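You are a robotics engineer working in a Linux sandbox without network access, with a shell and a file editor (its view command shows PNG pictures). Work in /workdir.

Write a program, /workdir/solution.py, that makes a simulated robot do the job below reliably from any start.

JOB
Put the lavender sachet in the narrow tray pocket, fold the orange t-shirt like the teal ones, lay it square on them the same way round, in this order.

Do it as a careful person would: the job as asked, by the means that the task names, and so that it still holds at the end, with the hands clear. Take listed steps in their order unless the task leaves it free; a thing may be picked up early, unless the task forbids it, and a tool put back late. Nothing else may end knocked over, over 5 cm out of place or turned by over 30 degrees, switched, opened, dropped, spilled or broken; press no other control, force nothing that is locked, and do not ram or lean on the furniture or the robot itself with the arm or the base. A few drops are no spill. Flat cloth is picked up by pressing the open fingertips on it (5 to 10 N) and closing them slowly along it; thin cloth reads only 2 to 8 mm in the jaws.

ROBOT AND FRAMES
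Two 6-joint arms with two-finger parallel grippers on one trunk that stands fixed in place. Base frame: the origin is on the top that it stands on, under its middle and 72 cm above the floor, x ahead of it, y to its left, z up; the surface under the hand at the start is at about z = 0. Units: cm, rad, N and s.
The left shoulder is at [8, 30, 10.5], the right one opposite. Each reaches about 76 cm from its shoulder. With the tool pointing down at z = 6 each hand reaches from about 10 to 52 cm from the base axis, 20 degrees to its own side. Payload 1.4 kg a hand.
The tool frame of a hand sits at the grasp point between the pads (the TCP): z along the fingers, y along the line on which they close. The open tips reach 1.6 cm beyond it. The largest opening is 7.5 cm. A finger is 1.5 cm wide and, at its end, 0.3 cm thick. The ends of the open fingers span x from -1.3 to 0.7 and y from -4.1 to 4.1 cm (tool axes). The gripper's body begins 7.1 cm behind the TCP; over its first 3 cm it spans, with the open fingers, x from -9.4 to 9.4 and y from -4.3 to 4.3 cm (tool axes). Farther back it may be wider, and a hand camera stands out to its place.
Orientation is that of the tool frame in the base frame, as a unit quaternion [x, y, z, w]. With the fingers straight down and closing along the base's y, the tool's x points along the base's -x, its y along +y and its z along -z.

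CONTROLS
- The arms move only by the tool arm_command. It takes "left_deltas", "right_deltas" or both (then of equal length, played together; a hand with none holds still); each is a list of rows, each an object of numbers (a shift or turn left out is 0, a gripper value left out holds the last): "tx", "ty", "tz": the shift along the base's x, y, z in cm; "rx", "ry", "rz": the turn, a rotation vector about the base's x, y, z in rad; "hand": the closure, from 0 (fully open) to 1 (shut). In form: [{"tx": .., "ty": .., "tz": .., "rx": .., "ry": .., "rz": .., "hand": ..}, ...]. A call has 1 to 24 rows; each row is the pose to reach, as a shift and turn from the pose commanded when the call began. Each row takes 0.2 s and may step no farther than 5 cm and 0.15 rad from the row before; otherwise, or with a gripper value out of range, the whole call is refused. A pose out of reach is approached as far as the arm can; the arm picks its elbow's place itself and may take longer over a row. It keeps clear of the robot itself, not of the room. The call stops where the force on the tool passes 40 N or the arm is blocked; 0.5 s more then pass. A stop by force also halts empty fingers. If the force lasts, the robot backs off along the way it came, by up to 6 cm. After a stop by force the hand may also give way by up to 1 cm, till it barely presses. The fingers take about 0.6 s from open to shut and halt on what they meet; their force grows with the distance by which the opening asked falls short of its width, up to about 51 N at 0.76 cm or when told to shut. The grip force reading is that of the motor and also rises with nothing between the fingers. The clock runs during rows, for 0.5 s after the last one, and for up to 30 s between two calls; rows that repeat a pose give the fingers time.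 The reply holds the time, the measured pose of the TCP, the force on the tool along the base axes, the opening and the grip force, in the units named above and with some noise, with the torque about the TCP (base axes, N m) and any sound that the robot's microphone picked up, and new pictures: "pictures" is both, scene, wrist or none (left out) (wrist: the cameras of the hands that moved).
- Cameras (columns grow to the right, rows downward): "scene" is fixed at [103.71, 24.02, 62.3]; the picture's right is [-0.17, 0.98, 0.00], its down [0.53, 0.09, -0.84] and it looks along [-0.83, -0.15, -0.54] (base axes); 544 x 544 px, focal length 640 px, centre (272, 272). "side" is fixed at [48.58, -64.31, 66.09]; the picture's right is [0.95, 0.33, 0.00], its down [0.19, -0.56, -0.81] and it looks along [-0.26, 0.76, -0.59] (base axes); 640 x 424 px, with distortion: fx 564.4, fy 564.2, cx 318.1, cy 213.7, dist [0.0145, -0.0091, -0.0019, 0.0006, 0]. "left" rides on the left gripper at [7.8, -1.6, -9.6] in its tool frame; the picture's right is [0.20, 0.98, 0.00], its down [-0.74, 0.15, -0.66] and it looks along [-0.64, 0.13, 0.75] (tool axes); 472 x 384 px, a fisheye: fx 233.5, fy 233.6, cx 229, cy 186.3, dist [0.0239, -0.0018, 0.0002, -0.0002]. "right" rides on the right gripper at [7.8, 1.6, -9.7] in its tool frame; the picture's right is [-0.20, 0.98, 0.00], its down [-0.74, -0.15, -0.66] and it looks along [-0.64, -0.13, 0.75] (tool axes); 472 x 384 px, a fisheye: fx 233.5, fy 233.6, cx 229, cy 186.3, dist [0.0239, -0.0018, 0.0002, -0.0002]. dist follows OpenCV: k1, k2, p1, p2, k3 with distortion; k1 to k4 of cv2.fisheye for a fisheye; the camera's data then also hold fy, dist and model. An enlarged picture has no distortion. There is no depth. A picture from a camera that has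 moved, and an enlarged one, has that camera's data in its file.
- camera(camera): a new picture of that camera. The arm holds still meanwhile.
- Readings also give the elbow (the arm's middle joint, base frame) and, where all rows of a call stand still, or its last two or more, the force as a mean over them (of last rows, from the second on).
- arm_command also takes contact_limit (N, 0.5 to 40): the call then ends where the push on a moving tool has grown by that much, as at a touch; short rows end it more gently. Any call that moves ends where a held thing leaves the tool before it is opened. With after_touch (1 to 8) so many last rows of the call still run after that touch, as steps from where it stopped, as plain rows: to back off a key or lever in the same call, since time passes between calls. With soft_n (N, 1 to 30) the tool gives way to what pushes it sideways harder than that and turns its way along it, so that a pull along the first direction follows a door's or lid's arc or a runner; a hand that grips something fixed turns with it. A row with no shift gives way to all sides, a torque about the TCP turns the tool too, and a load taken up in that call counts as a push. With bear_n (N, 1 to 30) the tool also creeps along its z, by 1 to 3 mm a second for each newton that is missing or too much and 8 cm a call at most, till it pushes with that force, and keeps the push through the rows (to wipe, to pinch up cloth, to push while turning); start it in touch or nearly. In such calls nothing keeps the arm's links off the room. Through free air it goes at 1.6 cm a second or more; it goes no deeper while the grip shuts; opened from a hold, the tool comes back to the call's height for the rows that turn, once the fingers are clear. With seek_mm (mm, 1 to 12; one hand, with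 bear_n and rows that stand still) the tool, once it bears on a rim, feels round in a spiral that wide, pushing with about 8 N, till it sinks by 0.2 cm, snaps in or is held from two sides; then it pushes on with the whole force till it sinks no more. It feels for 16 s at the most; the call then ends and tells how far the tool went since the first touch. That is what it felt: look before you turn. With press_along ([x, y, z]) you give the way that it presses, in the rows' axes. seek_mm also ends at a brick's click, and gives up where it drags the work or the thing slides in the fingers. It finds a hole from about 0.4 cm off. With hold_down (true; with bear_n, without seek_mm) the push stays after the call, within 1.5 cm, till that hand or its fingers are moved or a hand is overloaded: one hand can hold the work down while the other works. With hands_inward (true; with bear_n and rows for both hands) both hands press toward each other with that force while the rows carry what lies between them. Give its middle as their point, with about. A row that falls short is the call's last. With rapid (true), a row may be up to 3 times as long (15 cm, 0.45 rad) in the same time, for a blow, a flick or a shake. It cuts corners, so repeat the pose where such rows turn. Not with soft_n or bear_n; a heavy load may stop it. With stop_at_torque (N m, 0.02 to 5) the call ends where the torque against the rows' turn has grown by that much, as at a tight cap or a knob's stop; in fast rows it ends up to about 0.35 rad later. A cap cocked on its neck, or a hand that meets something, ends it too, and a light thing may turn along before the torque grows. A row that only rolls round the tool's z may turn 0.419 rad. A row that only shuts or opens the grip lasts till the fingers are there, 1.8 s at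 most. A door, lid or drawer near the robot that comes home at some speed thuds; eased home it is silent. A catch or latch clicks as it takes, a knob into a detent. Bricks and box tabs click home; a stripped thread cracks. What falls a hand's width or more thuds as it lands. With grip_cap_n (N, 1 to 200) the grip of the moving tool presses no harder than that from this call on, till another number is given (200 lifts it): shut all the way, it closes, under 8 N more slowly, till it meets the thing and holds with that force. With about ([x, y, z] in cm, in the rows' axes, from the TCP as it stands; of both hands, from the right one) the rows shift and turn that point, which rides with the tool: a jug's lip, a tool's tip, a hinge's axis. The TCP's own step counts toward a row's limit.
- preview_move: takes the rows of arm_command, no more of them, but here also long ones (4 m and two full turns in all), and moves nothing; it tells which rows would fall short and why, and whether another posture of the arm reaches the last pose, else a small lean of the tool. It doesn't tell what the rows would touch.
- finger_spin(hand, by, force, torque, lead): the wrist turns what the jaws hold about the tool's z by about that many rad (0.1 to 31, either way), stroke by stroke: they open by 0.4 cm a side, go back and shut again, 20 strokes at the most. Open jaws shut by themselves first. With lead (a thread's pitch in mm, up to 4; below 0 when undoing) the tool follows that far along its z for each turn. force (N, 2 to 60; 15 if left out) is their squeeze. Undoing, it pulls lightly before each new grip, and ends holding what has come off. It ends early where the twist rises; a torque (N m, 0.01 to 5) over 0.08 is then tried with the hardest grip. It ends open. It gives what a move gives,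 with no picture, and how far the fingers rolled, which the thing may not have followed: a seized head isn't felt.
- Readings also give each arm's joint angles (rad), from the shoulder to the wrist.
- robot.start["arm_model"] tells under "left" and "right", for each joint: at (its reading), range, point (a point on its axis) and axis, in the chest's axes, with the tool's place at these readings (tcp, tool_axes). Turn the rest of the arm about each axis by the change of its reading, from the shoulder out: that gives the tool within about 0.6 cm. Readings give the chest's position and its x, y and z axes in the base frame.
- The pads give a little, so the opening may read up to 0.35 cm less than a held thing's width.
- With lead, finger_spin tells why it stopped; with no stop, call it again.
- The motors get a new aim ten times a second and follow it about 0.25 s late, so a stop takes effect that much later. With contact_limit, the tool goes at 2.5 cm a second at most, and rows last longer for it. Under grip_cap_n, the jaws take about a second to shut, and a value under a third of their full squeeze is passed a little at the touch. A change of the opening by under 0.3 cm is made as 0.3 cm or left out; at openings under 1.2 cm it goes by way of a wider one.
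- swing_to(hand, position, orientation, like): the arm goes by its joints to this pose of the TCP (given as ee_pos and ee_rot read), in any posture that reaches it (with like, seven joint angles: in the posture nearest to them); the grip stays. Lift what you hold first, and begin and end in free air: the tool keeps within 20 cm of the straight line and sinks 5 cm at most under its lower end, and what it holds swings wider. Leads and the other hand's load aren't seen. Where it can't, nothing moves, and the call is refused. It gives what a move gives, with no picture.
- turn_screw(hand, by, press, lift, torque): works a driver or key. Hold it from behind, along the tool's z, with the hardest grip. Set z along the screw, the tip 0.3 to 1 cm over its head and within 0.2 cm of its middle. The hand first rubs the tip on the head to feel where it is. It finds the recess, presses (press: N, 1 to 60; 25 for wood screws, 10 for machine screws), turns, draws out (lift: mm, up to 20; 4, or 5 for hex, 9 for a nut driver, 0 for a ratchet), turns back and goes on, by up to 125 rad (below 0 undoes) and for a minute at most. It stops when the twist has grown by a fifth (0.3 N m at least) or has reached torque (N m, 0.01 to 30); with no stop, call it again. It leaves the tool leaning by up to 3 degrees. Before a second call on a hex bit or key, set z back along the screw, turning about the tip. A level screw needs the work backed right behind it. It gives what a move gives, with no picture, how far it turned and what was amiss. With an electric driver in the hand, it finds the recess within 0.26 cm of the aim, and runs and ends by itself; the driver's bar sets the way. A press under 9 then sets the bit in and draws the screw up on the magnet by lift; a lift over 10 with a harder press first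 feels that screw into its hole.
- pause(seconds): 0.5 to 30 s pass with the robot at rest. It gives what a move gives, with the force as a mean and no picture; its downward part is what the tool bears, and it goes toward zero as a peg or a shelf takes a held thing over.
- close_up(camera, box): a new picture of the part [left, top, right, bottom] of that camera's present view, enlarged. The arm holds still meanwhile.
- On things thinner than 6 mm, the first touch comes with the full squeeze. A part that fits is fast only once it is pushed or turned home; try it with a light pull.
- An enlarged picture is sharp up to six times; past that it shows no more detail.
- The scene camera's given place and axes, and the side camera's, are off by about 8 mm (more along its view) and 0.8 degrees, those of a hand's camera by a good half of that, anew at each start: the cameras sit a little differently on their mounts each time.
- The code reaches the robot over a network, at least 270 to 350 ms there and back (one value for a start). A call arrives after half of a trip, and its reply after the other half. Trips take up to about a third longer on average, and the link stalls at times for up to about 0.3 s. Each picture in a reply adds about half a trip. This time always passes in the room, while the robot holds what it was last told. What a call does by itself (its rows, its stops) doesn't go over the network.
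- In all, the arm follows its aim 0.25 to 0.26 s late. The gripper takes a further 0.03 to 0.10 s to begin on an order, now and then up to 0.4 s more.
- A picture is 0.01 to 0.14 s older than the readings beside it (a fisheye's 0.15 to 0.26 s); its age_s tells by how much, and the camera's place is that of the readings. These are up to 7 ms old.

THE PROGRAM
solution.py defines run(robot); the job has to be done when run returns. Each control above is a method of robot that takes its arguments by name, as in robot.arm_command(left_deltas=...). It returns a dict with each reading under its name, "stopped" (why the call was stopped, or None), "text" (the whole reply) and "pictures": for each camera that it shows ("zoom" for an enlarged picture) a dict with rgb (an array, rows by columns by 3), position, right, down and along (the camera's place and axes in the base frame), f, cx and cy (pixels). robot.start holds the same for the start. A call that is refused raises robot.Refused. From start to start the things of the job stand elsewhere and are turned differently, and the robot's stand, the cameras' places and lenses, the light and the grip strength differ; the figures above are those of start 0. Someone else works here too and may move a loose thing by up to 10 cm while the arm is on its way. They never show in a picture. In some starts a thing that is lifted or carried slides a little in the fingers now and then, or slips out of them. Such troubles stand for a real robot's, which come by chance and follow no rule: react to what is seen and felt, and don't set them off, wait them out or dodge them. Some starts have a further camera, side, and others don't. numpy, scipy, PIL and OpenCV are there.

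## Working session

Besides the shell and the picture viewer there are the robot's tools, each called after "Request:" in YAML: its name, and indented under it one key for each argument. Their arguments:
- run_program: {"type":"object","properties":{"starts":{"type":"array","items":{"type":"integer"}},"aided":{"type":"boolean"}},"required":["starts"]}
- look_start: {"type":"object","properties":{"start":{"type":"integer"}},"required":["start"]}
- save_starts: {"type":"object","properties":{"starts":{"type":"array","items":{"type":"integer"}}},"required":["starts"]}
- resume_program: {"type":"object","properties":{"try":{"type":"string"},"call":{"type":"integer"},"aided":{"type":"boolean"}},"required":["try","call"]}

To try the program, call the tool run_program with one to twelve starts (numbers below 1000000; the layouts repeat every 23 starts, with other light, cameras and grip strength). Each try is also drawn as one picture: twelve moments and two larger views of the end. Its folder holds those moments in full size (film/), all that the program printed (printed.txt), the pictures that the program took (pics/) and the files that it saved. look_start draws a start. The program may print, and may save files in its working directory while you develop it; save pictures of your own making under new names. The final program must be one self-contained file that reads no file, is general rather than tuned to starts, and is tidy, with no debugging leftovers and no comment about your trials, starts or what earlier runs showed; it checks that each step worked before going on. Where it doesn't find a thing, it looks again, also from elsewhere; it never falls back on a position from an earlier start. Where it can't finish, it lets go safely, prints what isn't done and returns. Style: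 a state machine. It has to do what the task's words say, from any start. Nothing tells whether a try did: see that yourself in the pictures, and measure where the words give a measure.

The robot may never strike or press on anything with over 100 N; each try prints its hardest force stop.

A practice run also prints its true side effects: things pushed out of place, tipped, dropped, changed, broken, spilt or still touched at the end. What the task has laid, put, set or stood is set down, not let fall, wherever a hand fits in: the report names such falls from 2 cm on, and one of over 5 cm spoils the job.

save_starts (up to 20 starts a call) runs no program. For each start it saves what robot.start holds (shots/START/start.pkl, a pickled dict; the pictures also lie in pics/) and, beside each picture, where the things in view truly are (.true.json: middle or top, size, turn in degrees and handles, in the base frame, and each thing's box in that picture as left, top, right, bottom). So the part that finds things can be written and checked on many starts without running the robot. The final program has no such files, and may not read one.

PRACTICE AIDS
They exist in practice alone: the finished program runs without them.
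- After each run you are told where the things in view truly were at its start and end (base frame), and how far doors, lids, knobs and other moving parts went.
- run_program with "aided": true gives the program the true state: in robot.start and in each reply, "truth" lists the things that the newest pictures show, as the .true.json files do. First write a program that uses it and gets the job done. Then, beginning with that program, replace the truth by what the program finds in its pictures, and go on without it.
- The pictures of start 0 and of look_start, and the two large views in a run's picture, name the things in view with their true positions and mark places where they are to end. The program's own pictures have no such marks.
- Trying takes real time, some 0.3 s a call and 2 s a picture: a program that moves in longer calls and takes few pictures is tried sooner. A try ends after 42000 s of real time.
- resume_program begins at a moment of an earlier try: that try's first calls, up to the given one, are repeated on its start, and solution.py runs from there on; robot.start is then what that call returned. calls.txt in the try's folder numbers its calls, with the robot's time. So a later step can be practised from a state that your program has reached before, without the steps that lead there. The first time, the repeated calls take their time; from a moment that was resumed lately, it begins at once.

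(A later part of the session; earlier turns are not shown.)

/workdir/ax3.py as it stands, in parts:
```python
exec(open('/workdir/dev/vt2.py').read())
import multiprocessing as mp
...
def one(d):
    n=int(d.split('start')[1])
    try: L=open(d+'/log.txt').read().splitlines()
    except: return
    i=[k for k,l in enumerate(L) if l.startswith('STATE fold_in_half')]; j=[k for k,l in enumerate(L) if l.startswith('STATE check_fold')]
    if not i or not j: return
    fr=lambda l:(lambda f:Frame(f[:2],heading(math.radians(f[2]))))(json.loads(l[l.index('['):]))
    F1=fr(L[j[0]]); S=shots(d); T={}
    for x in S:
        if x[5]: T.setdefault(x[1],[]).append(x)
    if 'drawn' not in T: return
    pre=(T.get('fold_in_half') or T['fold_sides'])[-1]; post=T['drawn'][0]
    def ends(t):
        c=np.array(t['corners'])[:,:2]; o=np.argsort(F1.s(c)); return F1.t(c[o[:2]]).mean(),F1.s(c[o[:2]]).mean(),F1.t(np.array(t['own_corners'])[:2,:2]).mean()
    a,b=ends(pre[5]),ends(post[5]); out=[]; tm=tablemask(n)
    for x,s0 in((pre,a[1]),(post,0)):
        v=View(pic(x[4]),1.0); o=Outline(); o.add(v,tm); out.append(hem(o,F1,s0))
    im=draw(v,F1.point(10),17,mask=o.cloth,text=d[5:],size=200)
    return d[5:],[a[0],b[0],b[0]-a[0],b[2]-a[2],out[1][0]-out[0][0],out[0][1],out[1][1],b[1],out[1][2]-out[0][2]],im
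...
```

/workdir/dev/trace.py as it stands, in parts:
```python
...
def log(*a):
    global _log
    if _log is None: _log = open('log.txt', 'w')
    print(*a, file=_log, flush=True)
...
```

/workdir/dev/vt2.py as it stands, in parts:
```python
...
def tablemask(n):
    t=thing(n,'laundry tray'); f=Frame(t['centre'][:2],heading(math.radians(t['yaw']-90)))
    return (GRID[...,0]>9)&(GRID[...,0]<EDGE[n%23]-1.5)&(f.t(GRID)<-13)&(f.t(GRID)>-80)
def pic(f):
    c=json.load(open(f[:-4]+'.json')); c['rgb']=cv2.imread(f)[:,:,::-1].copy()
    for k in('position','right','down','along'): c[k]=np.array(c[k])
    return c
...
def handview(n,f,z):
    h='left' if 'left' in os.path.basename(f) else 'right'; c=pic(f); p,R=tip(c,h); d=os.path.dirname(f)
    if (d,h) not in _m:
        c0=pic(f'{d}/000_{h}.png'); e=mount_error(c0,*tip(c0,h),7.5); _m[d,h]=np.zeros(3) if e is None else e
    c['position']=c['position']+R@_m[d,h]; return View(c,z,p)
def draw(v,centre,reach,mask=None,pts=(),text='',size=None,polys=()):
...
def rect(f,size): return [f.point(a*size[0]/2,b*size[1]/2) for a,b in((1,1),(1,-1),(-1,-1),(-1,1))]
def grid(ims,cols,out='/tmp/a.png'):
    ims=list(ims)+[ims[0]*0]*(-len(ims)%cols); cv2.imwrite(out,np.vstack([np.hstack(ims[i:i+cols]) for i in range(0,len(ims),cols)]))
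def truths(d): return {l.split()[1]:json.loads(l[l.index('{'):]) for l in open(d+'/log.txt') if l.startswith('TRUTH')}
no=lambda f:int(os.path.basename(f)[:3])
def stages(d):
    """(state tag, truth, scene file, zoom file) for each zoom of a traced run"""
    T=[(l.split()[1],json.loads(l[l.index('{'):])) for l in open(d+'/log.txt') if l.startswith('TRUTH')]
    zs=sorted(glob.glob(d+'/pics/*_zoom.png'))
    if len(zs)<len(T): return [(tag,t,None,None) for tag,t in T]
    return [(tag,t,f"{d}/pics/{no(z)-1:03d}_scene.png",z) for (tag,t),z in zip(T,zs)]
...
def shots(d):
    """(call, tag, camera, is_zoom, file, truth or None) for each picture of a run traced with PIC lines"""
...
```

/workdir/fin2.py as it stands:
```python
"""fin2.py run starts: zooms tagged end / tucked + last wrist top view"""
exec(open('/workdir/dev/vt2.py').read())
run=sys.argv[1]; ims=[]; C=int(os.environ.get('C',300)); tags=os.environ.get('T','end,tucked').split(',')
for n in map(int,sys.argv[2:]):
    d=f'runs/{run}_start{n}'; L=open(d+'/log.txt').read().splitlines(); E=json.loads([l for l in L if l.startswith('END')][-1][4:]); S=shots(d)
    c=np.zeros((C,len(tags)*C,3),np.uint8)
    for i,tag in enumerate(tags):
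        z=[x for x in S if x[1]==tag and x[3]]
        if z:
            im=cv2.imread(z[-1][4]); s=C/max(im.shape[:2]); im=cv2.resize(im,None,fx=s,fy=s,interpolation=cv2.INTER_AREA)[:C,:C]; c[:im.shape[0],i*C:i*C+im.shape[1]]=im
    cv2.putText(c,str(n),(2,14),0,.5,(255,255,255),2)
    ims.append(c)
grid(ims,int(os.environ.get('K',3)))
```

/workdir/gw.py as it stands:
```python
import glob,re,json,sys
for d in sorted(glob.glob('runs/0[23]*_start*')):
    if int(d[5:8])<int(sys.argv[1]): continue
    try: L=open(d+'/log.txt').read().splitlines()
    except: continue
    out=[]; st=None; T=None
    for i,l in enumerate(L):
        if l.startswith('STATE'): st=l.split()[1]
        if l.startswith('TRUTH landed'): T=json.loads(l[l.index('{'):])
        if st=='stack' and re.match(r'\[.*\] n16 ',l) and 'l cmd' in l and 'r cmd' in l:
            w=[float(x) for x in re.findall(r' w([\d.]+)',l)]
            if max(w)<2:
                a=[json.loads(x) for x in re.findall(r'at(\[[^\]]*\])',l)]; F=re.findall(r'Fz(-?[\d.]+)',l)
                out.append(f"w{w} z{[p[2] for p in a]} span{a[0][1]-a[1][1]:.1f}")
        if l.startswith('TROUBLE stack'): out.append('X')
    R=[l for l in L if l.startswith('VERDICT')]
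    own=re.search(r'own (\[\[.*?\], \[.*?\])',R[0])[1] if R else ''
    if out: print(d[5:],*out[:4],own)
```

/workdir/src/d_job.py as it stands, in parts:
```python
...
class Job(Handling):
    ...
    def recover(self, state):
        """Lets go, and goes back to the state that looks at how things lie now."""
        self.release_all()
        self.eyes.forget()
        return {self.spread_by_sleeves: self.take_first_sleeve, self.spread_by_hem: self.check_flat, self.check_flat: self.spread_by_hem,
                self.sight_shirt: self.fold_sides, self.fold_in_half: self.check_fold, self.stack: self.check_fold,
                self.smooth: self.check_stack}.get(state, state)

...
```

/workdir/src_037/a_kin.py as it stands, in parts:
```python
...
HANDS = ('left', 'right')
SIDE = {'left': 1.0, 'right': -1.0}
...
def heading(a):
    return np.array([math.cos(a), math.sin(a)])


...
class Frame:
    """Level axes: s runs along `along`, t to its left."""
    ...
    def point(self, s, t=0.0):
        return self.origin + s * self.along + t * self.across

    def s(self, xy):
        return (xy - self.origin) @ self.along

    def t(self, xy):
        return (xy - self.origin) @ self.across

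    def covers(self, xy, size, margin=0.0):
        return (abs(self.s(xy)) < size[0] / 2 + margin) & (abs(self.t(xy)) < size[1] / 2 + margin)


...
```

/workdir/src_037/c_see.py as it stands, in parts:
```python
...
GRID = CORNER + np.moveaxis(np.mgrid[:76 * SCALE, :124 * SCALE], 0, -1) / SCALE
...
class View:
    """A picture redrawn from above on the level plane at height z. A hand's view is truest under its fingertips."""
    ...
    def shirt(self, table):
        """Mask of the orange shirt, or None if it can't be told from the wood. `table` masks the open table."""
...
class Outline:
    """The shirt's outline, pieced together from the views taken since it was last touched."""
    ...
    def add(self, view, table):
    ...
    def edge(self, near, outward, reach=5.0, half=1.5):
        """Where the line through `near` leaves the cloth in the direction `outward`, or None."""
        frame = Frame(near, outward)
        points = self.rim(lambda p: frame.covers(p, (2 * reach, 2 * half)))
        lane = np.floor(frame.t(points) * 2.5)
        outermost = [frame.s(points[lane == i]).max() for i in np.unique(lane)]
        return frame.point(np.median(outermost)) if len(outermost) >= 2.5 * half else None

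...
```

```bash
cd /workdir && cat > /tmp/p.py <<'E'
exec(open('/workdir/dev/vt2.py').read())
for d in ['031_start322','032_start346','032_start361','037_start438','037_start450','032_start347','037_start442','037_start444','036_start416','032_start354']:
    d='runs/'+d; n=int(d.split('start')[1]); L=open(d+'/log.txt').read().splitlines(); l=[l for l in L if l.startswith('STATE check_fold')][0]; f=json.loads(l[l.index('['):]); F=Frame(f[:2],heading(math.radians(f[2])))
    T={}
    for x in shots(d):
        if x[5]: T.setdefault(x[1],[]).append(x)
    pre=(T.get('fold_in_half') or T['fold_sides'])[-1]; post=T['drawn'][0]; out=[]
    for x in (pre,post):
        c=np.array(x[5]['corners'])[:,:2]; c=c[np.argsort(F.s(c))[:2]]; o=Outline(); o.add(View(pic(x[4]),1.0),tablemask(n))
        e=[o.edge(F.point(F.s(c).mean()+4.5,SIDE[h]*8),SIDE[h]*F.across,half=2.5) for h in HANDS]
        out.append([np.nan if p is None else F.t(p) for p in e]+[F.t(c).mean()])
    print(d,np.round(np.diff(out,axis=0),1))
E
python /tmp/p.py
```

```text
runs/031_start322 [[nan 1.2 1.5]]
runs/032_start346 [[nan nan 0.7]]
runs/032_start361 [[1.4 1.  1.5]]
runs/037_start438 [[2.4 nan 2.7]]
runs/037_start450 [[nan -1. -1.]]
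runs/032_start347 [[0.9 0.7 0.8]]
runs/037_start442 [[0.2 0.  0.2]]
runs/037_start444 [[-0. -0.  0.]]
runs/036_start416 [[-0.4 -0.8 -0.6]]
runs/032_start354 [[-0.4 -0.2  0. ]]
```

Request:
run_program:
  starts: [452,462,463,464,466,468,470,471,472,474,480,482]
  aided: true

```text
start 452: the program ran to its end; ended at 323 s after 118 calls; force stops 0; side effects: none; picture: runs/038_start452/film.png
truly, at the start (base frame, cm): lavender sachet middle [45.1, 24.4, 1.1], turned 85.0 degrees; narrow tray pocket top [42.0, 44.9, 0.6], turned 89.0 degrees; orange t-shirt middle [35.1, -3.1, 3.2], its own corners (two of the hem, then the upper outer ends) [[42.8, -1.0, 0.1], [35.8, -3.3, 0.1], [28.3, 5.6, 0.1], [42.0, -9.5, 0.1]], the middle of its top edge [26.4, -2.5, 0.5], 21% lying open; laundry tray middle [28.8, 45.1, 1.2], turned 89.0 degrees; folded teal t-shirt middle [25.6, 44.9, 3.7], turned 90.0 degrees; folded teal t-shirt middle [25.4, 45.4, 1.6], turned 89.0 degrees; tap pin middle [33.7, 20.0, -30.8], turned 90.0 degrees
truly, at the end (base frame, cm): lavender sachet middle [42.2, 44.0, 1.7], turned -91.0 degrees; narrow tray pocket top [42.0, 44.9, 0.6], turned 89.0 degrees; orange t-shirt middle [26.8, 45.1, 6.2], its own corners (two of the hem, then the upper outer ends) [[19.0, 43.3, 7.1], [20.0, 47.1, 5.4], [27.2, 45.4, 7.6], [28.5, 40.3, 6.6]], the middle of its top edge [15.1, 45.6, 4.9], 25% lying open; folded teal t-shirt middle [25.6, 45.0, 3.7], turned 90.0 degrees; folded teal t-shirt middle [25.3, 45.4, 1.6], turned 89.0 degrees; laundry tray middle [28.8, 45.1, 1.2], turned 89.0 degrees
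Not done: lay it on the pile

start 462: the program ran to its end; ended at 279 s after 104 calls; force stops 0; side effects: none; picture: runs/038_start462/film.png
truly, at the start (base frame, cm): lavender sachet middle [51.3, 0.7, 1.1], turned 85.0 degrees; narrow tray pocket top [47.5, 21.4, 0.6], turned 92.0 degrees; orange t-shirt middle [36.3, -31.3, 3.2], its own corners (two of the hem, then the upper outer ends) [[44.1, -29.8, 0.1], [37.0, -31.5, 0.1], [30.1, -22.1, 0.1], [42.8, -38.2, 0.1]], the middle of its top edge [27.7, -30.1, 0.5], 20% lying open; folded teal t-shirt middle [31.2, 20.6, 3.7], turned 92.0 degrees; laundry tray middle [34.3, 20.9, 1.2], turned 92.0 degrees; folded teal t-shirt middle [30.7, 20.9, 1.6], turned 91.0 degrees
truly, at the end (base frame, cm): lavender sachet middle [46.9, 19.9, 1.7], turned 90.0 degrees; narrow tray pocket top [47.4, 21.3, 0.6], turned 92.0 degrees; orange t-shirt middle [32.4, 20.8, 6.1], its own corners (two of the hem, then the upper outer ends) [[24.7, 17.6, 5.5], [26.3, 21.1, 6.1], [28.6, 23.8, 5.8], [33.5, 15.8, 6.3]], the middle of its top edge [20.3, 21.7, 4.9], 28% lying open; folded teal t-shirt middle [31.0, 20.6, 3.7], turned 92.0 degrees; folded teal t-shirt middle [30.5, 20.9, 1.6], turned 91.0 degrees; laundry tray middle [34.2, 20.9, 1.2], turned 92.0 degrees
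Done.

start 463: the program ran to its end; ended at 290 s after 103 calls; force stops 0; side effects: none; picture: runs/038_start463/film.png
truly, at the start (base frame, cm): lavender sachet middle [48.7, 11.8, 1.1], turned 84.0 degrees; narrow tray pocket top [46.7, 31.2, 0.6], turned 94.0 degrees; orange t-shirt middle [37.5, -20.8, 3.2], its own corners (two of the hem, then the upper outer ends) [[45.4, -20.7, 0.1], [38.1, -21.2, 0.1], [33.0, -10.7, 0.1], [42.6, -28.8, 0.1]], the middle of its top edge [29.2, -18.2, 0.5], 20% lying open; folded teal t-shirt middle [30.4, 29.9, 3.7], turned 94.0 degrees; laundry tray middle [33.5, 30.3, 1.2], turned 94.0 degrees; folded teal t-shirt middle [29.9, 30.0, 1.6], turned 93.0 degrees
truly, at the end (base frame, cm): lavender sachet middle [46.9, 31.8, 1.7], turned 97.0 degrees; narrow tray pocket top [46.7, 31.2, 0.6], turned 94.0 degrees; orange t-shirt middle [31.4, 29.3, 6.0], its own corners (two of the hem, then the upper outer ends) [[22.6, 25.4, 5.6], [22.6, 31.2, 6.4], [29.5, 30.9, 6.1], [35.1, 22.4, 7.2]], the middle of its top edge [20.6, 28.5, 4.9], 27% lying open; folded teal t-shirt middle [30.4, 29.9, 3.7], turned 94.0 degrees; folded teal t-shirt middle [29.9, 30.0, 1.6], turned 93.0 degrees; laundry tray middle [33.5, 30.3, 1.2], turned 94.0 degrees
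Done.

start 464: the program ran to its end; ended at 283 s after 107 calls; force stops 0; side effects: none; picture: runs/038_start464/film.png
truly, at the start (base frame, cm): lavender sachet middle [48.6, 10.5, 1.1], turned 80.0 degrees; narrow tray pocket top [46.8, 30.7, 0.6], turned 91.0 degrees; orange t-shirt middle [31.5, -18.8, 3.2], its own corners (two of the hem, then the upper outer ends) [[38.9, -21.7, 0.1], [32.0, -19.4, 0.1], [31.2, -7.8, 0.1], [33.3, -28.1, 0.1]], the middle of its top edge [24.9, -13.2, 0.5], 21% lying open; folded teal t-shirt middle [30.5, 30.1, 3.7], turned 92.0 degrees; laundry tray middle [33.6, 30.4, 1.2], turned 91.0 degrees; folded teal t-shirt middle [30.0, 30.4, 1.6], turned 91.0 degrees
truly, at the end (base frame, cm): lavender sachet middle [46.8, 30.7, 1.7], turned 91.0 degrees; narrow tray pocket top [46.8, 30.7, 0.6], turned 91.0 degrees; orange t-shirt middle [32.0, 30.4, 6.0], its own corners (two of the hem, then the upper outer ends) [[25.5, 25.8, 5.5], [26.3, 32.3, 5.9], [33.2, 30.0, 5.8], [33.3, 21.7, 6.2]], the middle of its top edge [21.0, 28.3, 4.9], 26% lying open; folded teal t-shirt middle [30.4, 30.1, 3.7], turned 92.0 degrees; folded teal t-shirt middle [30.0, 30.4, 1.6], turned 91.0 degrees; laundry tray middle [33.6, 30.4, 1.2], turned 91.0 degrees
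Done.

start 466: the program ran to its end; ended at 278 s after 103 calls; force stops 0; side effects: none; picture: runs/038_start466/film.png
truly, at the start (base frame, cm): lavender sachet middle [50.8, 12.0, 1.1], turned 87.0 degrees; narrow tray pocket top [46.4, 30.0, 0.6], turned 89.0 degrees; orange t-shirt middle [30.8, -14.8, 3.2], its own corners (two of the hem, then the upper outer ends) [[38.7, -15.8, 0.1], [31.4, -15.2, 0.1], [27.8, -4.2, 0.1], [34.8, -23.3, 0.1]], the middle of its top edge [23.0, -11.0, 0.5], 20% lying open; folded teal t-shirt middle [30.0, 30.0, 3.7], turned 90.0 degrees; laundry tray middle [33.1, 30.2, 1.2], turned 89.0 degrees; folded teal t-shirt middle [29.8, 30.5, 1.6], turned 89.0 degrees
truly, at the end (base frame, cm): lavender sachet middle [46.0, 29.5, 1.7], turned 89.0 degrees; narrow tray pocket top [46.4, 30.0, 0.6], turned 89.0 degrees; orange t-shirt middle [30.6, 29.4, 6.0], its own corners (two of the hem, then the upper outer ends) [[23.4, 27.6, 6.0], [23.1, 30.8, 5.5], [26.0, 32.2, 5.7], [30.0, 23.1, 4.8]], the middle of its top edge [18.6, 28.8, 4.9], 28% lying open; folded teal t-shirt middle [30.0, 30.0, 3.7], turned 90.0 degrees; folded teal t-shirt middle [29.8, 30.5, 1.6], turned 89.0 degrees; laundry tray middle [33.1, 30.2, 1.2], turned 89.0 degrees
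Done.

start 468: the program ran to its end; ended at 286 s after 103 calls; force stops 0; side effects: none; picture: runs/038_start468/film.png
truly, at the start (base frame, cm): lavender sachet middle [49.2, 10.2, 1.1], turned 106.0 degrees; narrow tray pocket top [46.7, 30.5, 0.6], turned 92.0 degrees; orange t-shirt middle [35.1, -21.3, 3.2], its own corners (two of the hem, then the upper outer ends) [[43.0, -21.9, 0.1], [35.7, -21.7, 0.1], [31.5, -10.8, 0.1], [39.4, -29.7, 0.1]], the middle of its top edge [27.1, -17.9, 0.5], 20% lying open; folded teal t-shirt middle [30.3, 29.8, 3.7], turned 92.0 degrees; laundry tray middle [33.4, 30.1, 1.2], turned 92.0 degrees; folded teal t-shirt middle [29.8, 30.1, 1.6], turned 91.0 degrees
truly, at the end (base frame, cm): lavender sachet middle [46.6, 30.7, 1.7], turned 90.0 degrees; narrow tray pocket top [46.6, 30.5, 0.6], turned 92.0 degrees; orange t-shirt middle [31.5, 29.8, 6.0], its own corners (two of the hem, then the upper outer ends) [[23.6, 26.4, 5.5], [23.4, 31.3, 6.3], [29.6, 32.7, 6.2], [31.6, 23.4, 5.8]], the middle of its top edge [20.3, 28.4, 4.9], 28% lying open; folded teal t-shirt middle [30.3, 29.8, 3.7], turned 92.0 degrees; folded teal t-shirt middle [29.8, 30.1, 1.6], turned 91.0 degrees; laundry tray middle [33.4, 30.1, 1.2], turned 92.0 degrees
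Done.

start 470: the program ran to its end; ended at 298 s after 103 calls; force stops 0; side effects: none; picture: runs/038_start470/film.png
truly, at the start (base frame, cm): lavender sachet middle [53.1, 7.5, 1.1], turned 98.0 degrees; narrow tray pocket top [49.9, 24.5, 0.6], turned 87.0 degrees; orange t-shirt middle [32.9, -22.5, 3.2], its own corners (two of the hem, then the upper outer ends) [[40.8, -21.9, 0.1], [33.6, -22.9, 0.1], [27.7, -12.8, 0.1], [38.6, -30.1, 0.1]], the middle of its top edge [24.5, -20.5, 0.5], 21% lying open; folded teal t-shirt middle [33.5, 25.1, 3.7], turned 88.0 degrees; laundry tray middle [36.6, 25.2, 1.2], turned 87.0 degrees; folded teal t-shirt middle [33.3, 25.7, 1.6], turned 87.0 degrees
truly, at the end (base frame, cm): lavender sachet middle [49.5, 23.9, 1.7], turned 85.0 degrees; narrow tray pocket top [49.9, 24.5, 0.6], turned 87.0 degrees; orange t-shirt middle [34.1, 24.3, 6.0], its own corners (two of the hem, then the upper outer ends) [[26.1, 21.0, 5.4], [26.8, 24.8, 6.1], [31.7, 27.6, 6.0], [33.2, 15.0, 5.1]], the middle of its top edge [22.6, 24.3, 5.0], 27% lying open; folded teal t-shirt middle [33.5, 25.1, 3.7], turned 88.0 degrees; folded teal t-shirt middle [33.3, 25.7, 1.6], turned 87.0 degrees; laundry tray middle [36.6, 25.2, 1.2], turned 87.0 degrees
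Done.

start 471: the program ran to its end; ended at 301 s after 111 calls; force stops 0; side effects: none; picture: runs/038_start471/film.png
truly, at the start (base frame, cm): lavender sachet middle [51.2, 10.9, 1.1], turned 106.0 degrees; narrow tray pocket top [45.9, 29.4, 0.6], turned 89.0 degrees; orange t-shirt middle [39.3, -13.7, 3.2], its own corners (two of the hem, then the upper outer ends) [[47.2, -13.0, 0.1], [40.0, -14.1, 0.1], [34.0, -4.1, 0.1], [45.2, -21.2, 0.1]], the middle of its top edge [30.9, -11.8, 0.5], 20% lying open; folded teal t-shirt middle [29.5, 29.5, 3.7], turned 89.0 degrees; laundry tray middle [32.7, 29.7, 1.2], turned 89.0 degrees; folded teal t-shirt middle [29.3, 30.0, 1.6], turned 88.0 degrees; bulb guard middle [35.7, -33.3, -32.5], turned 90.0 degrees
truly, at the end (base frame, cm): lavender sachet middle [45.4, 27.9, 1.7], turned 87.0 degrees; narrow tray pocket top [45.9, 29.4, 0.6], turned 89.0 degrees; orange t-shirt middle [30.5, 29.9, 6.0], its own corners (two of the hem, then the upper outer ends) [[22.3, 26.6, 6.1], [23.2, 30.4, 5.8], [30.5, 35.0, 5.7], [28.6, 25.9, 5.6]], the middle of its top edge [19.1, 28.8, 4.9], 27% lying open; folded teal t-shirt middle [29.5, 29.5, 3.7], turned 89.0 degrees; folded teal t-shirt middle [29.3, 30.0, 1.6], turned 88.0 degrees; laundry tray middle [32.7, 29.7, 1.2], turned 89.0 degrees
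stow_sachet: stopped in row 10 (left hand): the held thing left the tool; the commanded pose is now the measured one
Done.

start 472: the program ran to its end; ended at 296 s after 104 calls; force stops 0; side effects: none; picture: runs/038_start472/film.png
truly, at the start (base frame, cm): lavender sachet middle [52.0, 20.3, 1.1], turned 111.0 degrees; narrow tray pocket top [45.1, 40.8, 0.6], turned 90.0 degrees; orange t-shirt middle [38.5, -10.6, 3.2], its own corners (two of the hem, then the upper outer ends) [[46.1, -12.9, 0.1], [39.0, -11.1, 0.1], [37.3, 0.4, 0.1], [40.9, -19.7, 0.1]], the middle of its top edge [31.4, -5.5, 0.5], 20% lying open; laundry tray middle [31.9, 40.8, 1.2], turned 90.0 degrees; folded teal t-shirt middle [28.7, 40.6, 3.7], turned 90.0 degrees; folded teal t-shirt middle [28.5, 41.0, 1.6], turned 89.0 degrees
truly, at the end (base frame, cm): lavender sachet middle [45.6, 42.2, 1.7], turned -97.0 degrees; narrow tray pocket top [45.2, 40.7, 0.6], turned 90.0 degrees; orange t-shirt middle [29.5, 40.7, 6.1], its own corners (two of the hem, then the upper outer ends) [[20.1, 38.7, 5.7], [23.6, 43.0, 6.3], [33.4, 46.4, 6.4], [27.2, 34.2, 5.2]], the middle of its top edge [18.3, 40.3, 5.2], 28% lying open; folded teal t-shirt middle [28.8, 40.5, 3.7], turned 90.0 degrees; folded teal t-shirt middle [28.6, 41.0, 1.6], turned 89.0 degrees; laundry tray middle [32.0, 40.8, 1.2], turned 90.0 degrees
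Done.

start 474: the program ran to its end; ended at 292 s after 104 calls; force stops 0; side effects: none; picture: runs/038_start474/film.png
truly, at the start (base frame, cm): lavender sachet middle [48.5, 13.9, 1.1], turned 78.0 degrees; narrow tray pocket top [45.1, 35.9, 0.6], turned 91.0 degrees; orange t-shirt middle [34.5, -16.4, 3.2], its own corners (two of the hem, then the upper outer ends) [[42.2, -18.3, 0.1], [35.1, -17.0, 0.1], [32.7, -5.5, 0.1], [37.5, -25.4, 0.1]], the middle of its top edge [27.2, -11.8, 0.5], 21% lying open; laundry tray middle [31.9, 35.7, 1.2], turned 91.0 degrees; folded teal t-shirt middle [28.7, 35.4, 3.7], turned 91.0 degrees; folded teal t-shirt middle [28.4, 35.7, 1.6], turned 90.0 degrees
truly, at the end (base frame, cm): lavender sachet middle [45.1, 35.3, 1.7], turned 92.0 degrees; narrow tray pocket top [45.1, 35.9, 0.6], turned 91.0 degrees; orange t-shirt middle [29.1, 35.7, 6.1], its own corners (two of the hem, then the upper outer ends) [[22.3, 32.6, 5.8], [24.9, 39.1, 6.0], [28.1, 40.2, 6.6], [26.5, 32.8, 5.7]], the middle of its top edge [16.9, 35.5, 4.6], 28% lying open; folded teal t-shirt middle [28.7, 35.4, 3.7], turned 91.0 degrees; folded teal t-shirt middle [28.3, 35.7, 1.6], turned 90.0 degrees; laundry tray middle [31.9, 35.7, 1.2], turned 91.0 degrees
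Done.

start 480: the program ran to its end; ended at 302 s after 104 calls; force stops 0; side effects: none; picture: runs/038_start480/film.png
truly, at the start (base frame, cm): lavender sachet middle [50.1, 20.9, 1.1], turned 99.0 degrees; narrow tray pocket top [45.3, 39.5, 0.6], turned 87.0 degrees; orange t-shirt middle [35.1, -10.7, 3.2], its own corners (two of the hem, then the upper outer ends) [[42.9, -9.2, 0.1], [35.8, -10.9, 0.1], [29.0, -1.5, 0.1], [41.5, -17.6, 0.1]], the middle of its top edge [26.5, -9.5, 0.5], 21% lying open; laundry tray middle [32.1, 40.2, 1.2], turned 87.0 degrees; folded teal t-shirt middle [28.9, 40.2, 3.7], turned 88.0 degrees; folded teal t-shirt middle [28.7, 40.8, 1.6], turned 87.0 degrees; tap pin middle [38.7, 15.0, -30.8], turned 90.0 degrees
truly, at the end (base frame, cm): lavender sachet middle [45.9, 40.2, 1.7], turned -96.0 degrees; narrow tray pocket top [45.5, 39.5, 0.6], turned 87.0 degrees; orange t-shirt middle [30.3, 41.4, 6.0], its own corners (two of the hem, then the upper outer ends) [[21.3, 38.7, 6.0], [25.2, 42.2, 6.0], [30.1, 46.0, 5.9], [28.3, 37.4, 6.1]], the middle of its top edge [18.7, 42.5, 4.9], 27% lying open; folded teal t-shirt middle [29.1, 40.2, 3.7], turned 87.0 degrees; folded teal t-shirt middle [28.9, 40.8, 1.6], turned 86.0 degrees; laundry tray middle [32.2, 40.2, 1.2], turned 87.0 degrees
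Done.

start 482: the program ran to its end; ended at 289 s after 107 calls; force stops 0; side effects: none; picture: runs/038_start482/film.png
truly, at the start (base frame, cm): lavender sachet middle [50.1, 0.7, 1.1], turned 96.0 degrees; narrow tray pocket top [45.2, 21.8, 0.6], turned 95.0 degrees; orange t-shirt middle [37.5, -30.7, 3.2], its own corners (two of the hem, then the upper outer ends) [[45.4, -30.0, 0.1], [38.2, -31.1, 0.1], [32.2, -21.1, 0.1], [43.3, -38.2, 0.1]], the middle of its top edge [29.1, -28.8, 0.5], 21% lying open; laundry tray middle [32.0, 20.7, 1.2], turned 95.0 degrees; folded teal t-shirt middle [28.9, 20.2, 3.7], turned 95.0 degrees; folded teal t-shirt middle [28.4, 20.2, 1.6], turned 94.0 degrees
truly, at the end (base frame, cm): lavender sachet middle [44.9, 22.0, 1.7], turned 93.0 degrees; narrow tray pocket top [45.2, 21.8, 0.6], turned 95.0 degrees; orange t-shirt middle [30.6, 20.6, 6.0], its own corners (two of the hem, then the upper outer ends) [[22.7, 16.7, 5.9], [24.0, 25.5, 6.1], [29.9, 23.9, 6.3], [31.8, 13.8, 5.7]], the middle of its top edge [18.8, 19.9, 4.9], 28% lying open; folded teal t-shirt middle [28.9, 20.2, 3.7], turned 95.0 degrees; folded teal t-shirt middle [28.4, 20.2, 1.6], turned 94.0 degrees; laundry tray middle [32.0, 20.7, 1.2], turned 95.0 degrees
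Done.
```

```bash
cd /workdir && for d in runs/038_start*; do echo "== $d"; grep -h "RESULT laid\|RESULT patted\|RESULT tucked\|HEM\|TROUBLE" $d/log.txt | cut -c1-200; done; python gw.py 38 | cut -c1-60; T=laid,tucked python fin2.py 038 452 462 463 464 466 468 470 471 472 474 480 482
```

```text
== runs/038_start452
  HEM [0.0, -1.1] width 18.6 true [-7.6, 7.6]
  HEM [0.0, 0.1] width 16.4 true [-6.7, 8.2]
RESULT laid s [-10.6, 8.7, 10.4, -9.0, -10.0] t [-6.3, -8.5, 7.6, 8.6, 0.9] top 9.9 cz 6.8 teal [0.0, 0.1] 0
RESULT patted s [-11.0, 9.0, 10.9, -10.0, -10.5] t [-6.4, -8.5, 7.6, 8.4, 0.6] top 8.7 cz 6.2 teal [0.0, 0.1] 0
RESULT tucked s [-11.0, 8.3, 10.9, -10.0, -10.5] t [-6.4, -9.2, 7.4, 8.4, 0.6] top 8.7 cz 6.2 teal [0.0, 0.1] 0
== runs/038_start462
  HEM [0.0, -0.7] width 16.4 true [-8.9, 6.9]
  HEM [0.0, -0.2] width 17.4 true [-8.2, 8.5]
RESULT laid s [-9.1, 10.1, 10.8, -8.7, -10.2] t [-8.1, -8.9, 8.5, 9.9, 1.7] top 9.1 cz 6.5 teal [-0.2, 0.0] 0
RESULT patted s [-9.7, -9.6, 10.4, 11.5, -10.7] t [9.6, -8.1, -8.9, 8.2, 1.5] top 8.1 cz 6.1 teal [-0.2, 0.0] 0
RESULT tucked s [-9.7, -9.6, 10.5, 11.5, -10.7] t [9.6, -8.1, -8.7, 8.2, 1.5] top 8.2 cz 6.1 teal [-0.2, 0.0] 0
== runs/038_start463
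  HEM [0.0, -0.8] width 17.2 true [-9.5, 7.1]
  HEM [0.0, 3.0] width 17.4 true [-4.5, 11.6]
RESULT laid s [-9.5, -9.2, 9.4, 10.2, -9.7] t [7.8, -9.5, -10.1, 8.7, -0.8] top 8.8 cz 6.3 teal [0.0, 0.0] 0
RESULT patted s [-9.1, -9.3, 9.5, 10.6, -9.9] t [8.0, -9.5, -10.1, 8.7, -0.7] top 8.6 cz 6.0 teal [0.0, 0.0] 0
RESULT tucked s [-9.1, -9.0, 9.7, 10.7, -9.9] t [8.1, -9.6, -8.6, 8.7, -0.7] top 9.0 cz 6.0 teal [0.0, 0.0] 0
== runs/038_start464
  HEM [0.0, -0.9] width 17.9 true [-9.1, 8.1]
  HEM [0.0, 2.3] width 17.8 true [-5.9, 11.4]
RESULT laid s [-10.0, -9.9, 11.1, 9.9, -8.6] t [6.2, -7.6, -7.6, 9.4, -1.5] top 9.0 cz 6.4 teal [-0.1, 0.0] 0
RESULT patted s [-9.7, -10.1, 10.9, 10.5, -9.5] t [6.7, -7.7, -8.0, 9.4, -1.5] top 8.0 cz 6.0 teal [-0.1, 0.0] 0
RESULT tucked s [-9.7, -10.1, 11.0, 10.7, -9.5] t [6.7, -7.7, -7.9, 9.0, -1.5] top 8.0 cz 6.0 teal [-0.1, 0.0] 0
== runs/038_start466
  HEM [0.0, -0.6] width 15.8 true [-8.5, 6.3]
  HEM [0.0, -0.5] width 15.8 true [-9.1, 6.4]
RESULT laid s [-11.5, -9.5, 10.4, 9.9, -11.0] t [7.4, -9.6, -8.4, 8.1, -1.0] top 8.9 cz 6.3 teal [0.0, 0.0] 0
RESULT patted s [-12.0, -10.1, 10.5, 9.4, -11.4] t [7.0, -9.6, -8.5, 8.8, -1.2] top 8.0 cz 6.0 teal [0.0, 0.0] 0
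RESULT tucked s [-12.0, -10.1, 10.6, 9.5, -11.4] t [7.0, -9.6, -8.5, 8.8, -1.2] top 8.0 cz 6.0 teal [0.0, 0.0] 0
== runs/038_start468
  HEM [0.0, -0.6] width 17.2 true [-9.7, 7.6]
  HEM [0.0, -1.0] width 17.2 true [-10.0, 7.3]
RESULT laid s [-10.0, -8.3, 11.0, 10.0, -9.6] t [8.2, -9.1, -8.5, 9.0, -1.3] top 8.9 cz 6.4 teal [0.0, 0.0] 0
RESULT patted s [-10.5, -9.1, 10.6, 10.2, -10.0] t [8.4, -8.9, -9.2, 9.0, -1.1] top 7.8 cz 6.0 teal [0.0, 0.0] 0
RESULT tucked s [-10.5, -9.0, 11.3, 10.4, -10.0] t [8.4, -8.9, -8.2, 8.8, -1.1] top 8.0 cz 6.0 teal [0.0, 0.0] 0
== runs/038_start470
  HEM [0.0, -1.0] width 17.8 true [-10.1, 7.4]
  HEM [0.0, 0.4] width 17.2 true [-8.7, 8.5]
RESULT laid s [-10.6, -9.9, 10.2, 9.2, -10.6] t [7.3, -9.6, -9.0, 8.5, -1.3] top 9.2 cz 6.3 teal [0.0, 0.0] 0
RESULT patted s [-10.5, 10.3, 9.6, -11.2, -10.9] t [-9.3, -8.9, 8.4, 7.3, -1.2] top 7.7 cz 6.0 teal [0.0, 0.0] 0
RESULT tucked s [-11.2, -10.5, 10.4, 9.6, -10.9] t [7.3, -9.3, -8.7, 8.2, -1.2] top 7.8 cz 6.0 teal [0.0, 0.0] 0
== runs/038_start471
TROUBLE stow_sachet stopped in row 10 (left hand): the held thing left the tool; the commanded pose is now the measured one
  HEM [0.0, -0.7] width 17.4 true [-10.0, 6.7]
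  HEM [0.0, -0.6] width 17.4 true [-9.7, 6.9]
RESULT laid s [-10.2, -9.0, 10.3, 8.8, -10.1] t [7.1, -8.8, -7.7, 10.5, -0.7] top 9.9 cz 6.4 teal [0.0, 0.0] 0
RESULT patted s [-10.8, -9.1, 10.5, 8.9, -10.4] t [6.9, -9.1, -7.9, 10.6, -0.9] top 8.7 cz 6.0 teal [0.0, 0.0] 0
RESULT tucked s [-10.7, -9.1, 10.4, 8.8, -10.4] t [7.0, -9.1, -8.0, 10.1, -0.9] top 9.0 cz 6.0 teal [0.0, 0.0] 0
== runs/038_start472
  HEM [0.0, -0.8] width 17.4 true [-10.0, 7.7]
  HEM [0.0, -0.0] width 17.5 true [-9.2, 8.3]
RESULT laid s [-10.1, -10.0, 8.4, 9.4, -10.2] t [7.6, -10.2, -8.4, 10.7, -0.1] top 9.7 cz 6.5 teal [0.1, -0.1] 0
RESULT patted s [-10.3, -9.8, 8.6, 9.8, -10.5] t [7.3, -10.5, -8.6, 10.8, -0.2] top 8.1 cz 6.1 teal [0.1, -0.1] 0
RESULT tucked s [-10.3, -9.8, 8.6, 10.0, -10.5] t [7.3, -10.5, -8.5, 10.0, -0.2] top 8.4 cz 6.1 teal [0.1, -0.1] 0
== runs/038_start474
  HEM [0.0, -0.8] width 16.6 true [-8.6, 6.7]
  HEM [0.0, 1.0] width 17.2 true [-6.3, 9.4]
RESULT laid s [-10.7, -11.2, 8.4, 9.6, -11.3] t [8.8, -7.0, -9.3, 9.5, 0.5] top 9.4 cz 6.4 teal [0.0, 0.0] 0
RESULT patted s [-11.4, -11.6, 9.2, 9.7, -11.8] t [8.5, -7.3, -9.0, 9.5, 0.3] top 8.1 cz 6.0 teal [0.0, 0.0] 0
RESULT tucked s [-11.4, -11.6, 9.1, 10.1, -11.8] t [8.5, -7.3, -8.5, 8.8, 0.3] top 8.3 cz 6.1 teal [0.0, 0.0] 0
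== runs/038_start480
  HEM [0.0, -0.7] width 16.6 true [-8.5, 8.0]
  HEM [0.0, 0.4] width 16.6 true [-7.0, 8.9]
RESULT laid s [-10.4, 9.5, 10.5, -9.4, -10.0] t [-7.0, -7.7, 9.6, 9.1, 1.7] top 9.1 cz 6.4 teal [0.2, 0.0] -1
RESULT patted s [-10.6, 9.8, 10.8, -10.1, -10.5] t [-7.0, -7.8, 10.1, 9.1, 1.8] top 7.9 cz 6.0 teal [0.2, 0.0] -1
RESULT tucked s [-10.6, 9.8, 11.4, -10.1, -10.5] t [-7.0, -7.8, 9.1, 9.1, 1.8] top 7.9 cz 6.0 teal [0.2, 0.0] -1
== runs/038_start482
  HEM [0.0, -0.6] width 17.8 true [-9.0, 8.4]
  HEM [0.0, 0.4] width 18.0 true [-7.5, 9.6]
RESULT laid s [-8.9, -8.9, 10.7, 10.2, -9.5] t [9.1, -7.2, -8.2, 9.6, 0.5] top 9.2 cz 6.4 teal [0.0, 0.0] 0
RESULT patted s [-10.0, -9.7, 10.7, 10.5, -10.1] t [8.8, -6.8, -8.3, 9.8, 0.6] top 8.1 cz 6.0 teal [0.0, 0.0] 0
RESULT tucked s [-10.0, -9.7, 10.7, 10.5, -10.1] t [8.8, -6.8, -8.3, 9.6, 0.6] top 8.1 cz 6.0 teal [0.0, 0.0] 0
038_start452 w[0.81, 0.87] z[1.5, 0.6] span4.6 w[0.75, 0.81]
038_start462 w[0.85, 0.77] z[1.2, 0.7] span7.8 [[-6.4, -2.8,
038_start463 w[0.84, 0.78] z[0.8, 1.1] span7.6 [[-8.1, -3.9,
038_start464 w[0.87, 0.88] z[0.4, 1.0] span8.7 [[-5.0, -4.1,
038_start466 w[0.87, 0.91] z[0.6, 0.7] span7.3 w[0.87, 0.87]
038_start468 w[1.0, 0.85] z[1.3, 0.9] span6.9 w[1.0, 0.8] z[
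038_start470 w[0.71, 0.84] z[1.0, 1.3] span7.2 [[-7.3, -4.4,
038_start471 w[0.86, 0.79] z[0.6, 0.9] span7.7 w[0.83, 0.79]
038_start472 w[0.78, 1.01] z[0.5, 0.8] span8.5 w[0.78, 0.97]
038_start474 w[0.83, 0.88] z[1.2, 1.0] span6.1 w[0.81, 0.83]
038_start480 w[0.82, 0.63] z[0.8, 0.7] span7.7 w[0.8, 0.59] 
038_start482 w[0.9, 0.84] z[1.4, 0.7] span8.2 [[-6.5, -2.9, 
```

View /tmp/a.png

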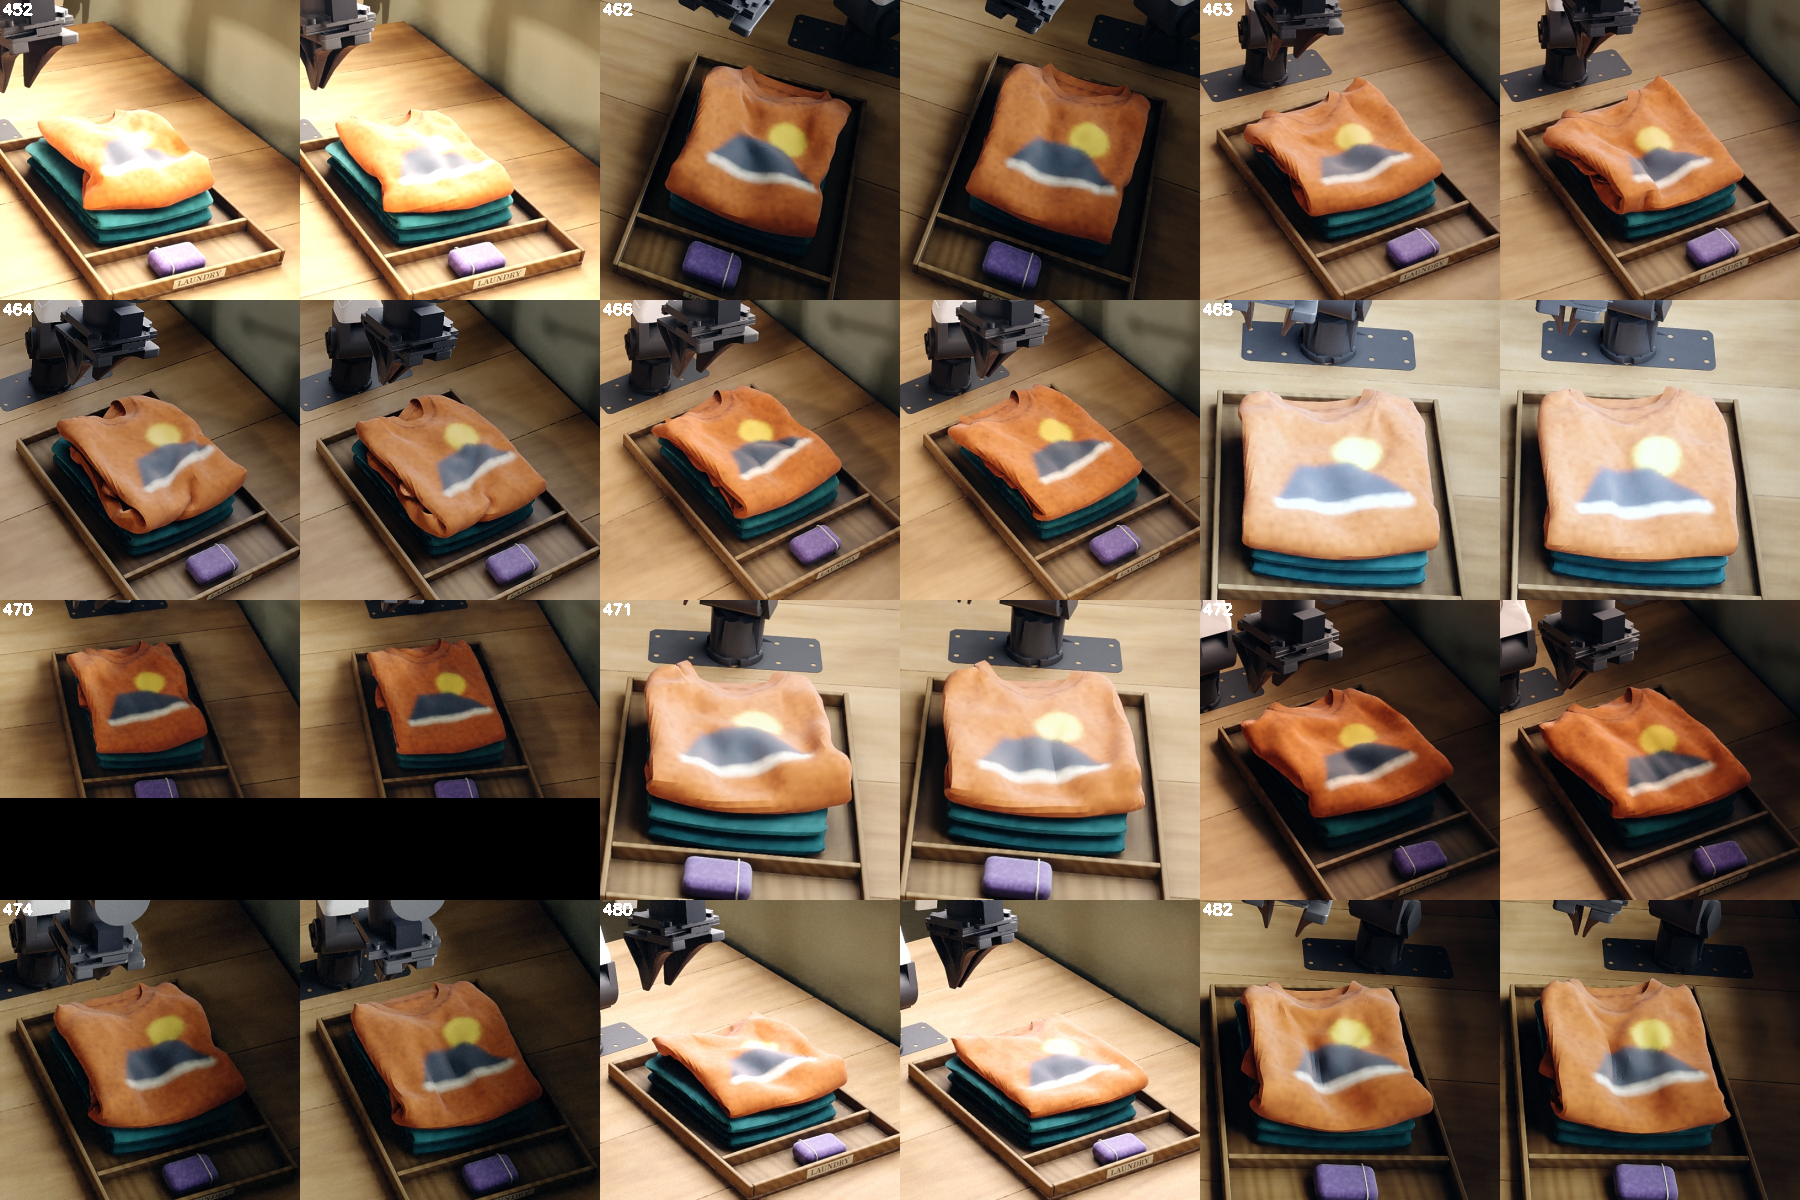

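```bash
cd /workdir && cat > top.py <<'E'
"""top.py run starts: last wrist picture from above, with mask and pile outline"""
exec(open('/workdir/dev/vt2.py').read())
run=sys.argv[1]; ims=[]; C=int(os.environ.get('C',400)); Z=float(os.environ.get('Z',6.3))
for n in map(int,sys.argv[2:]):
    d=f'runs/{run}_start{n}'; L=open(d+'/log.txt').read().splitlines(); E=json.loads([l for l in L if l.startswith('END')][-1][4:]); S=shots(d)
    t=max((t for t in E if 'teal' in t['name']),key=lambda t:t['centre'][2]); P=Frame(t['centre'][:2],heading(math.radians(t['yaw']-90))); o=[t for t in E if 'orange' in t['name']][0]
    f=[x for x in S if x[2]=='left' and not x[3]][-1][4] if run!='037' else [x for x in S if x[2]=='left' and not x[3]][-4][4]
    v=handview(n,f,Z); m=v.shirt(tablemask(n)|P.covers(GRID,(22.9,18.9),2.0))
    if m is not None:
        q=GRID[m]; print(n,np.round([*np.percentile(P.s(q),[.5,99]),*np.percentile(P.t(q),[.7,99.3])],1))
    ims.append(draw(v,P.origin,17,mask=m,size=C,text=str(n),polys=[(rect(P,(22.9,18.9)),(255,255,255)),(np.array(o['corners'])[:,:2],(0,255,0))]))
grid(ims,int(os.environ.get('K',4)))
E
python top.py 038 452 462 463 464 466 468 470 471 472 474 480 482; grep -h -A3 "STATE check_stack" runs/038_start*/log.txt | grep -c extents; for d in runs/038_start*; do echo $d $(sed -n '/STATE check_stack/,$p' $d/log.txt | grep extents); done
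```

```text
452 [-10.   12.6  -9.2   8.4]
462 [-10.8  12.   -9.1   8.8]
463 [ -9.5  11.7 -10.5   9.5]
464 [-10.7  10.8  -8.2   9.5]
466 [-12.4   9.4  -9.6   8.6]
468 [-10.4   3.4  -9.5   7.3]
470 [-10.7  10.6  -9.4   8.1]
471 [-10.4  11.2  -9.    9.7]
472 [-10.8  11.   -8.7  10.3]
474 [-11.   10.7  -9.    8.8]
480 [-11.3  12.   -7.4  11.2]
482 [-10.6  12.6 -10.    9.5]
0
runs/038_start452 extents [-26.0, 26.5, -7.4, 16.8]
runs/038_start462 extents [-10.0, 11.5, -8.1, 9.7]
runs/038_start463 extents [-10.0, 11.5, -10.4, 10.0]
runs/038_start464 extents [-9.7, 12.4, -8.8, 10.2]
runs/038_start466 extents [-9.8, 11.5, -9.1, 9.5]
runs/038_start468 extents [-10.1, 11.7, -9.6, 9.9]
runs/038_start470 extents [-9.6, 11.4, -9.0, 8.8]
runs/038_start471 extents [-11.2, 11.8, -9.2, 10.0]
runs/038_start472 extents [-9.7, 11.5, -10.3, 9.9]
runs/038_start474 extents [-10.5, 11.0, -8.8, 9.6]
runs/038_start480 extents [-10.0, 11.8, -9.7, 9.2]
runs/038_start482 extents [-10.1, 12.2, -8.4, 9.2]
```

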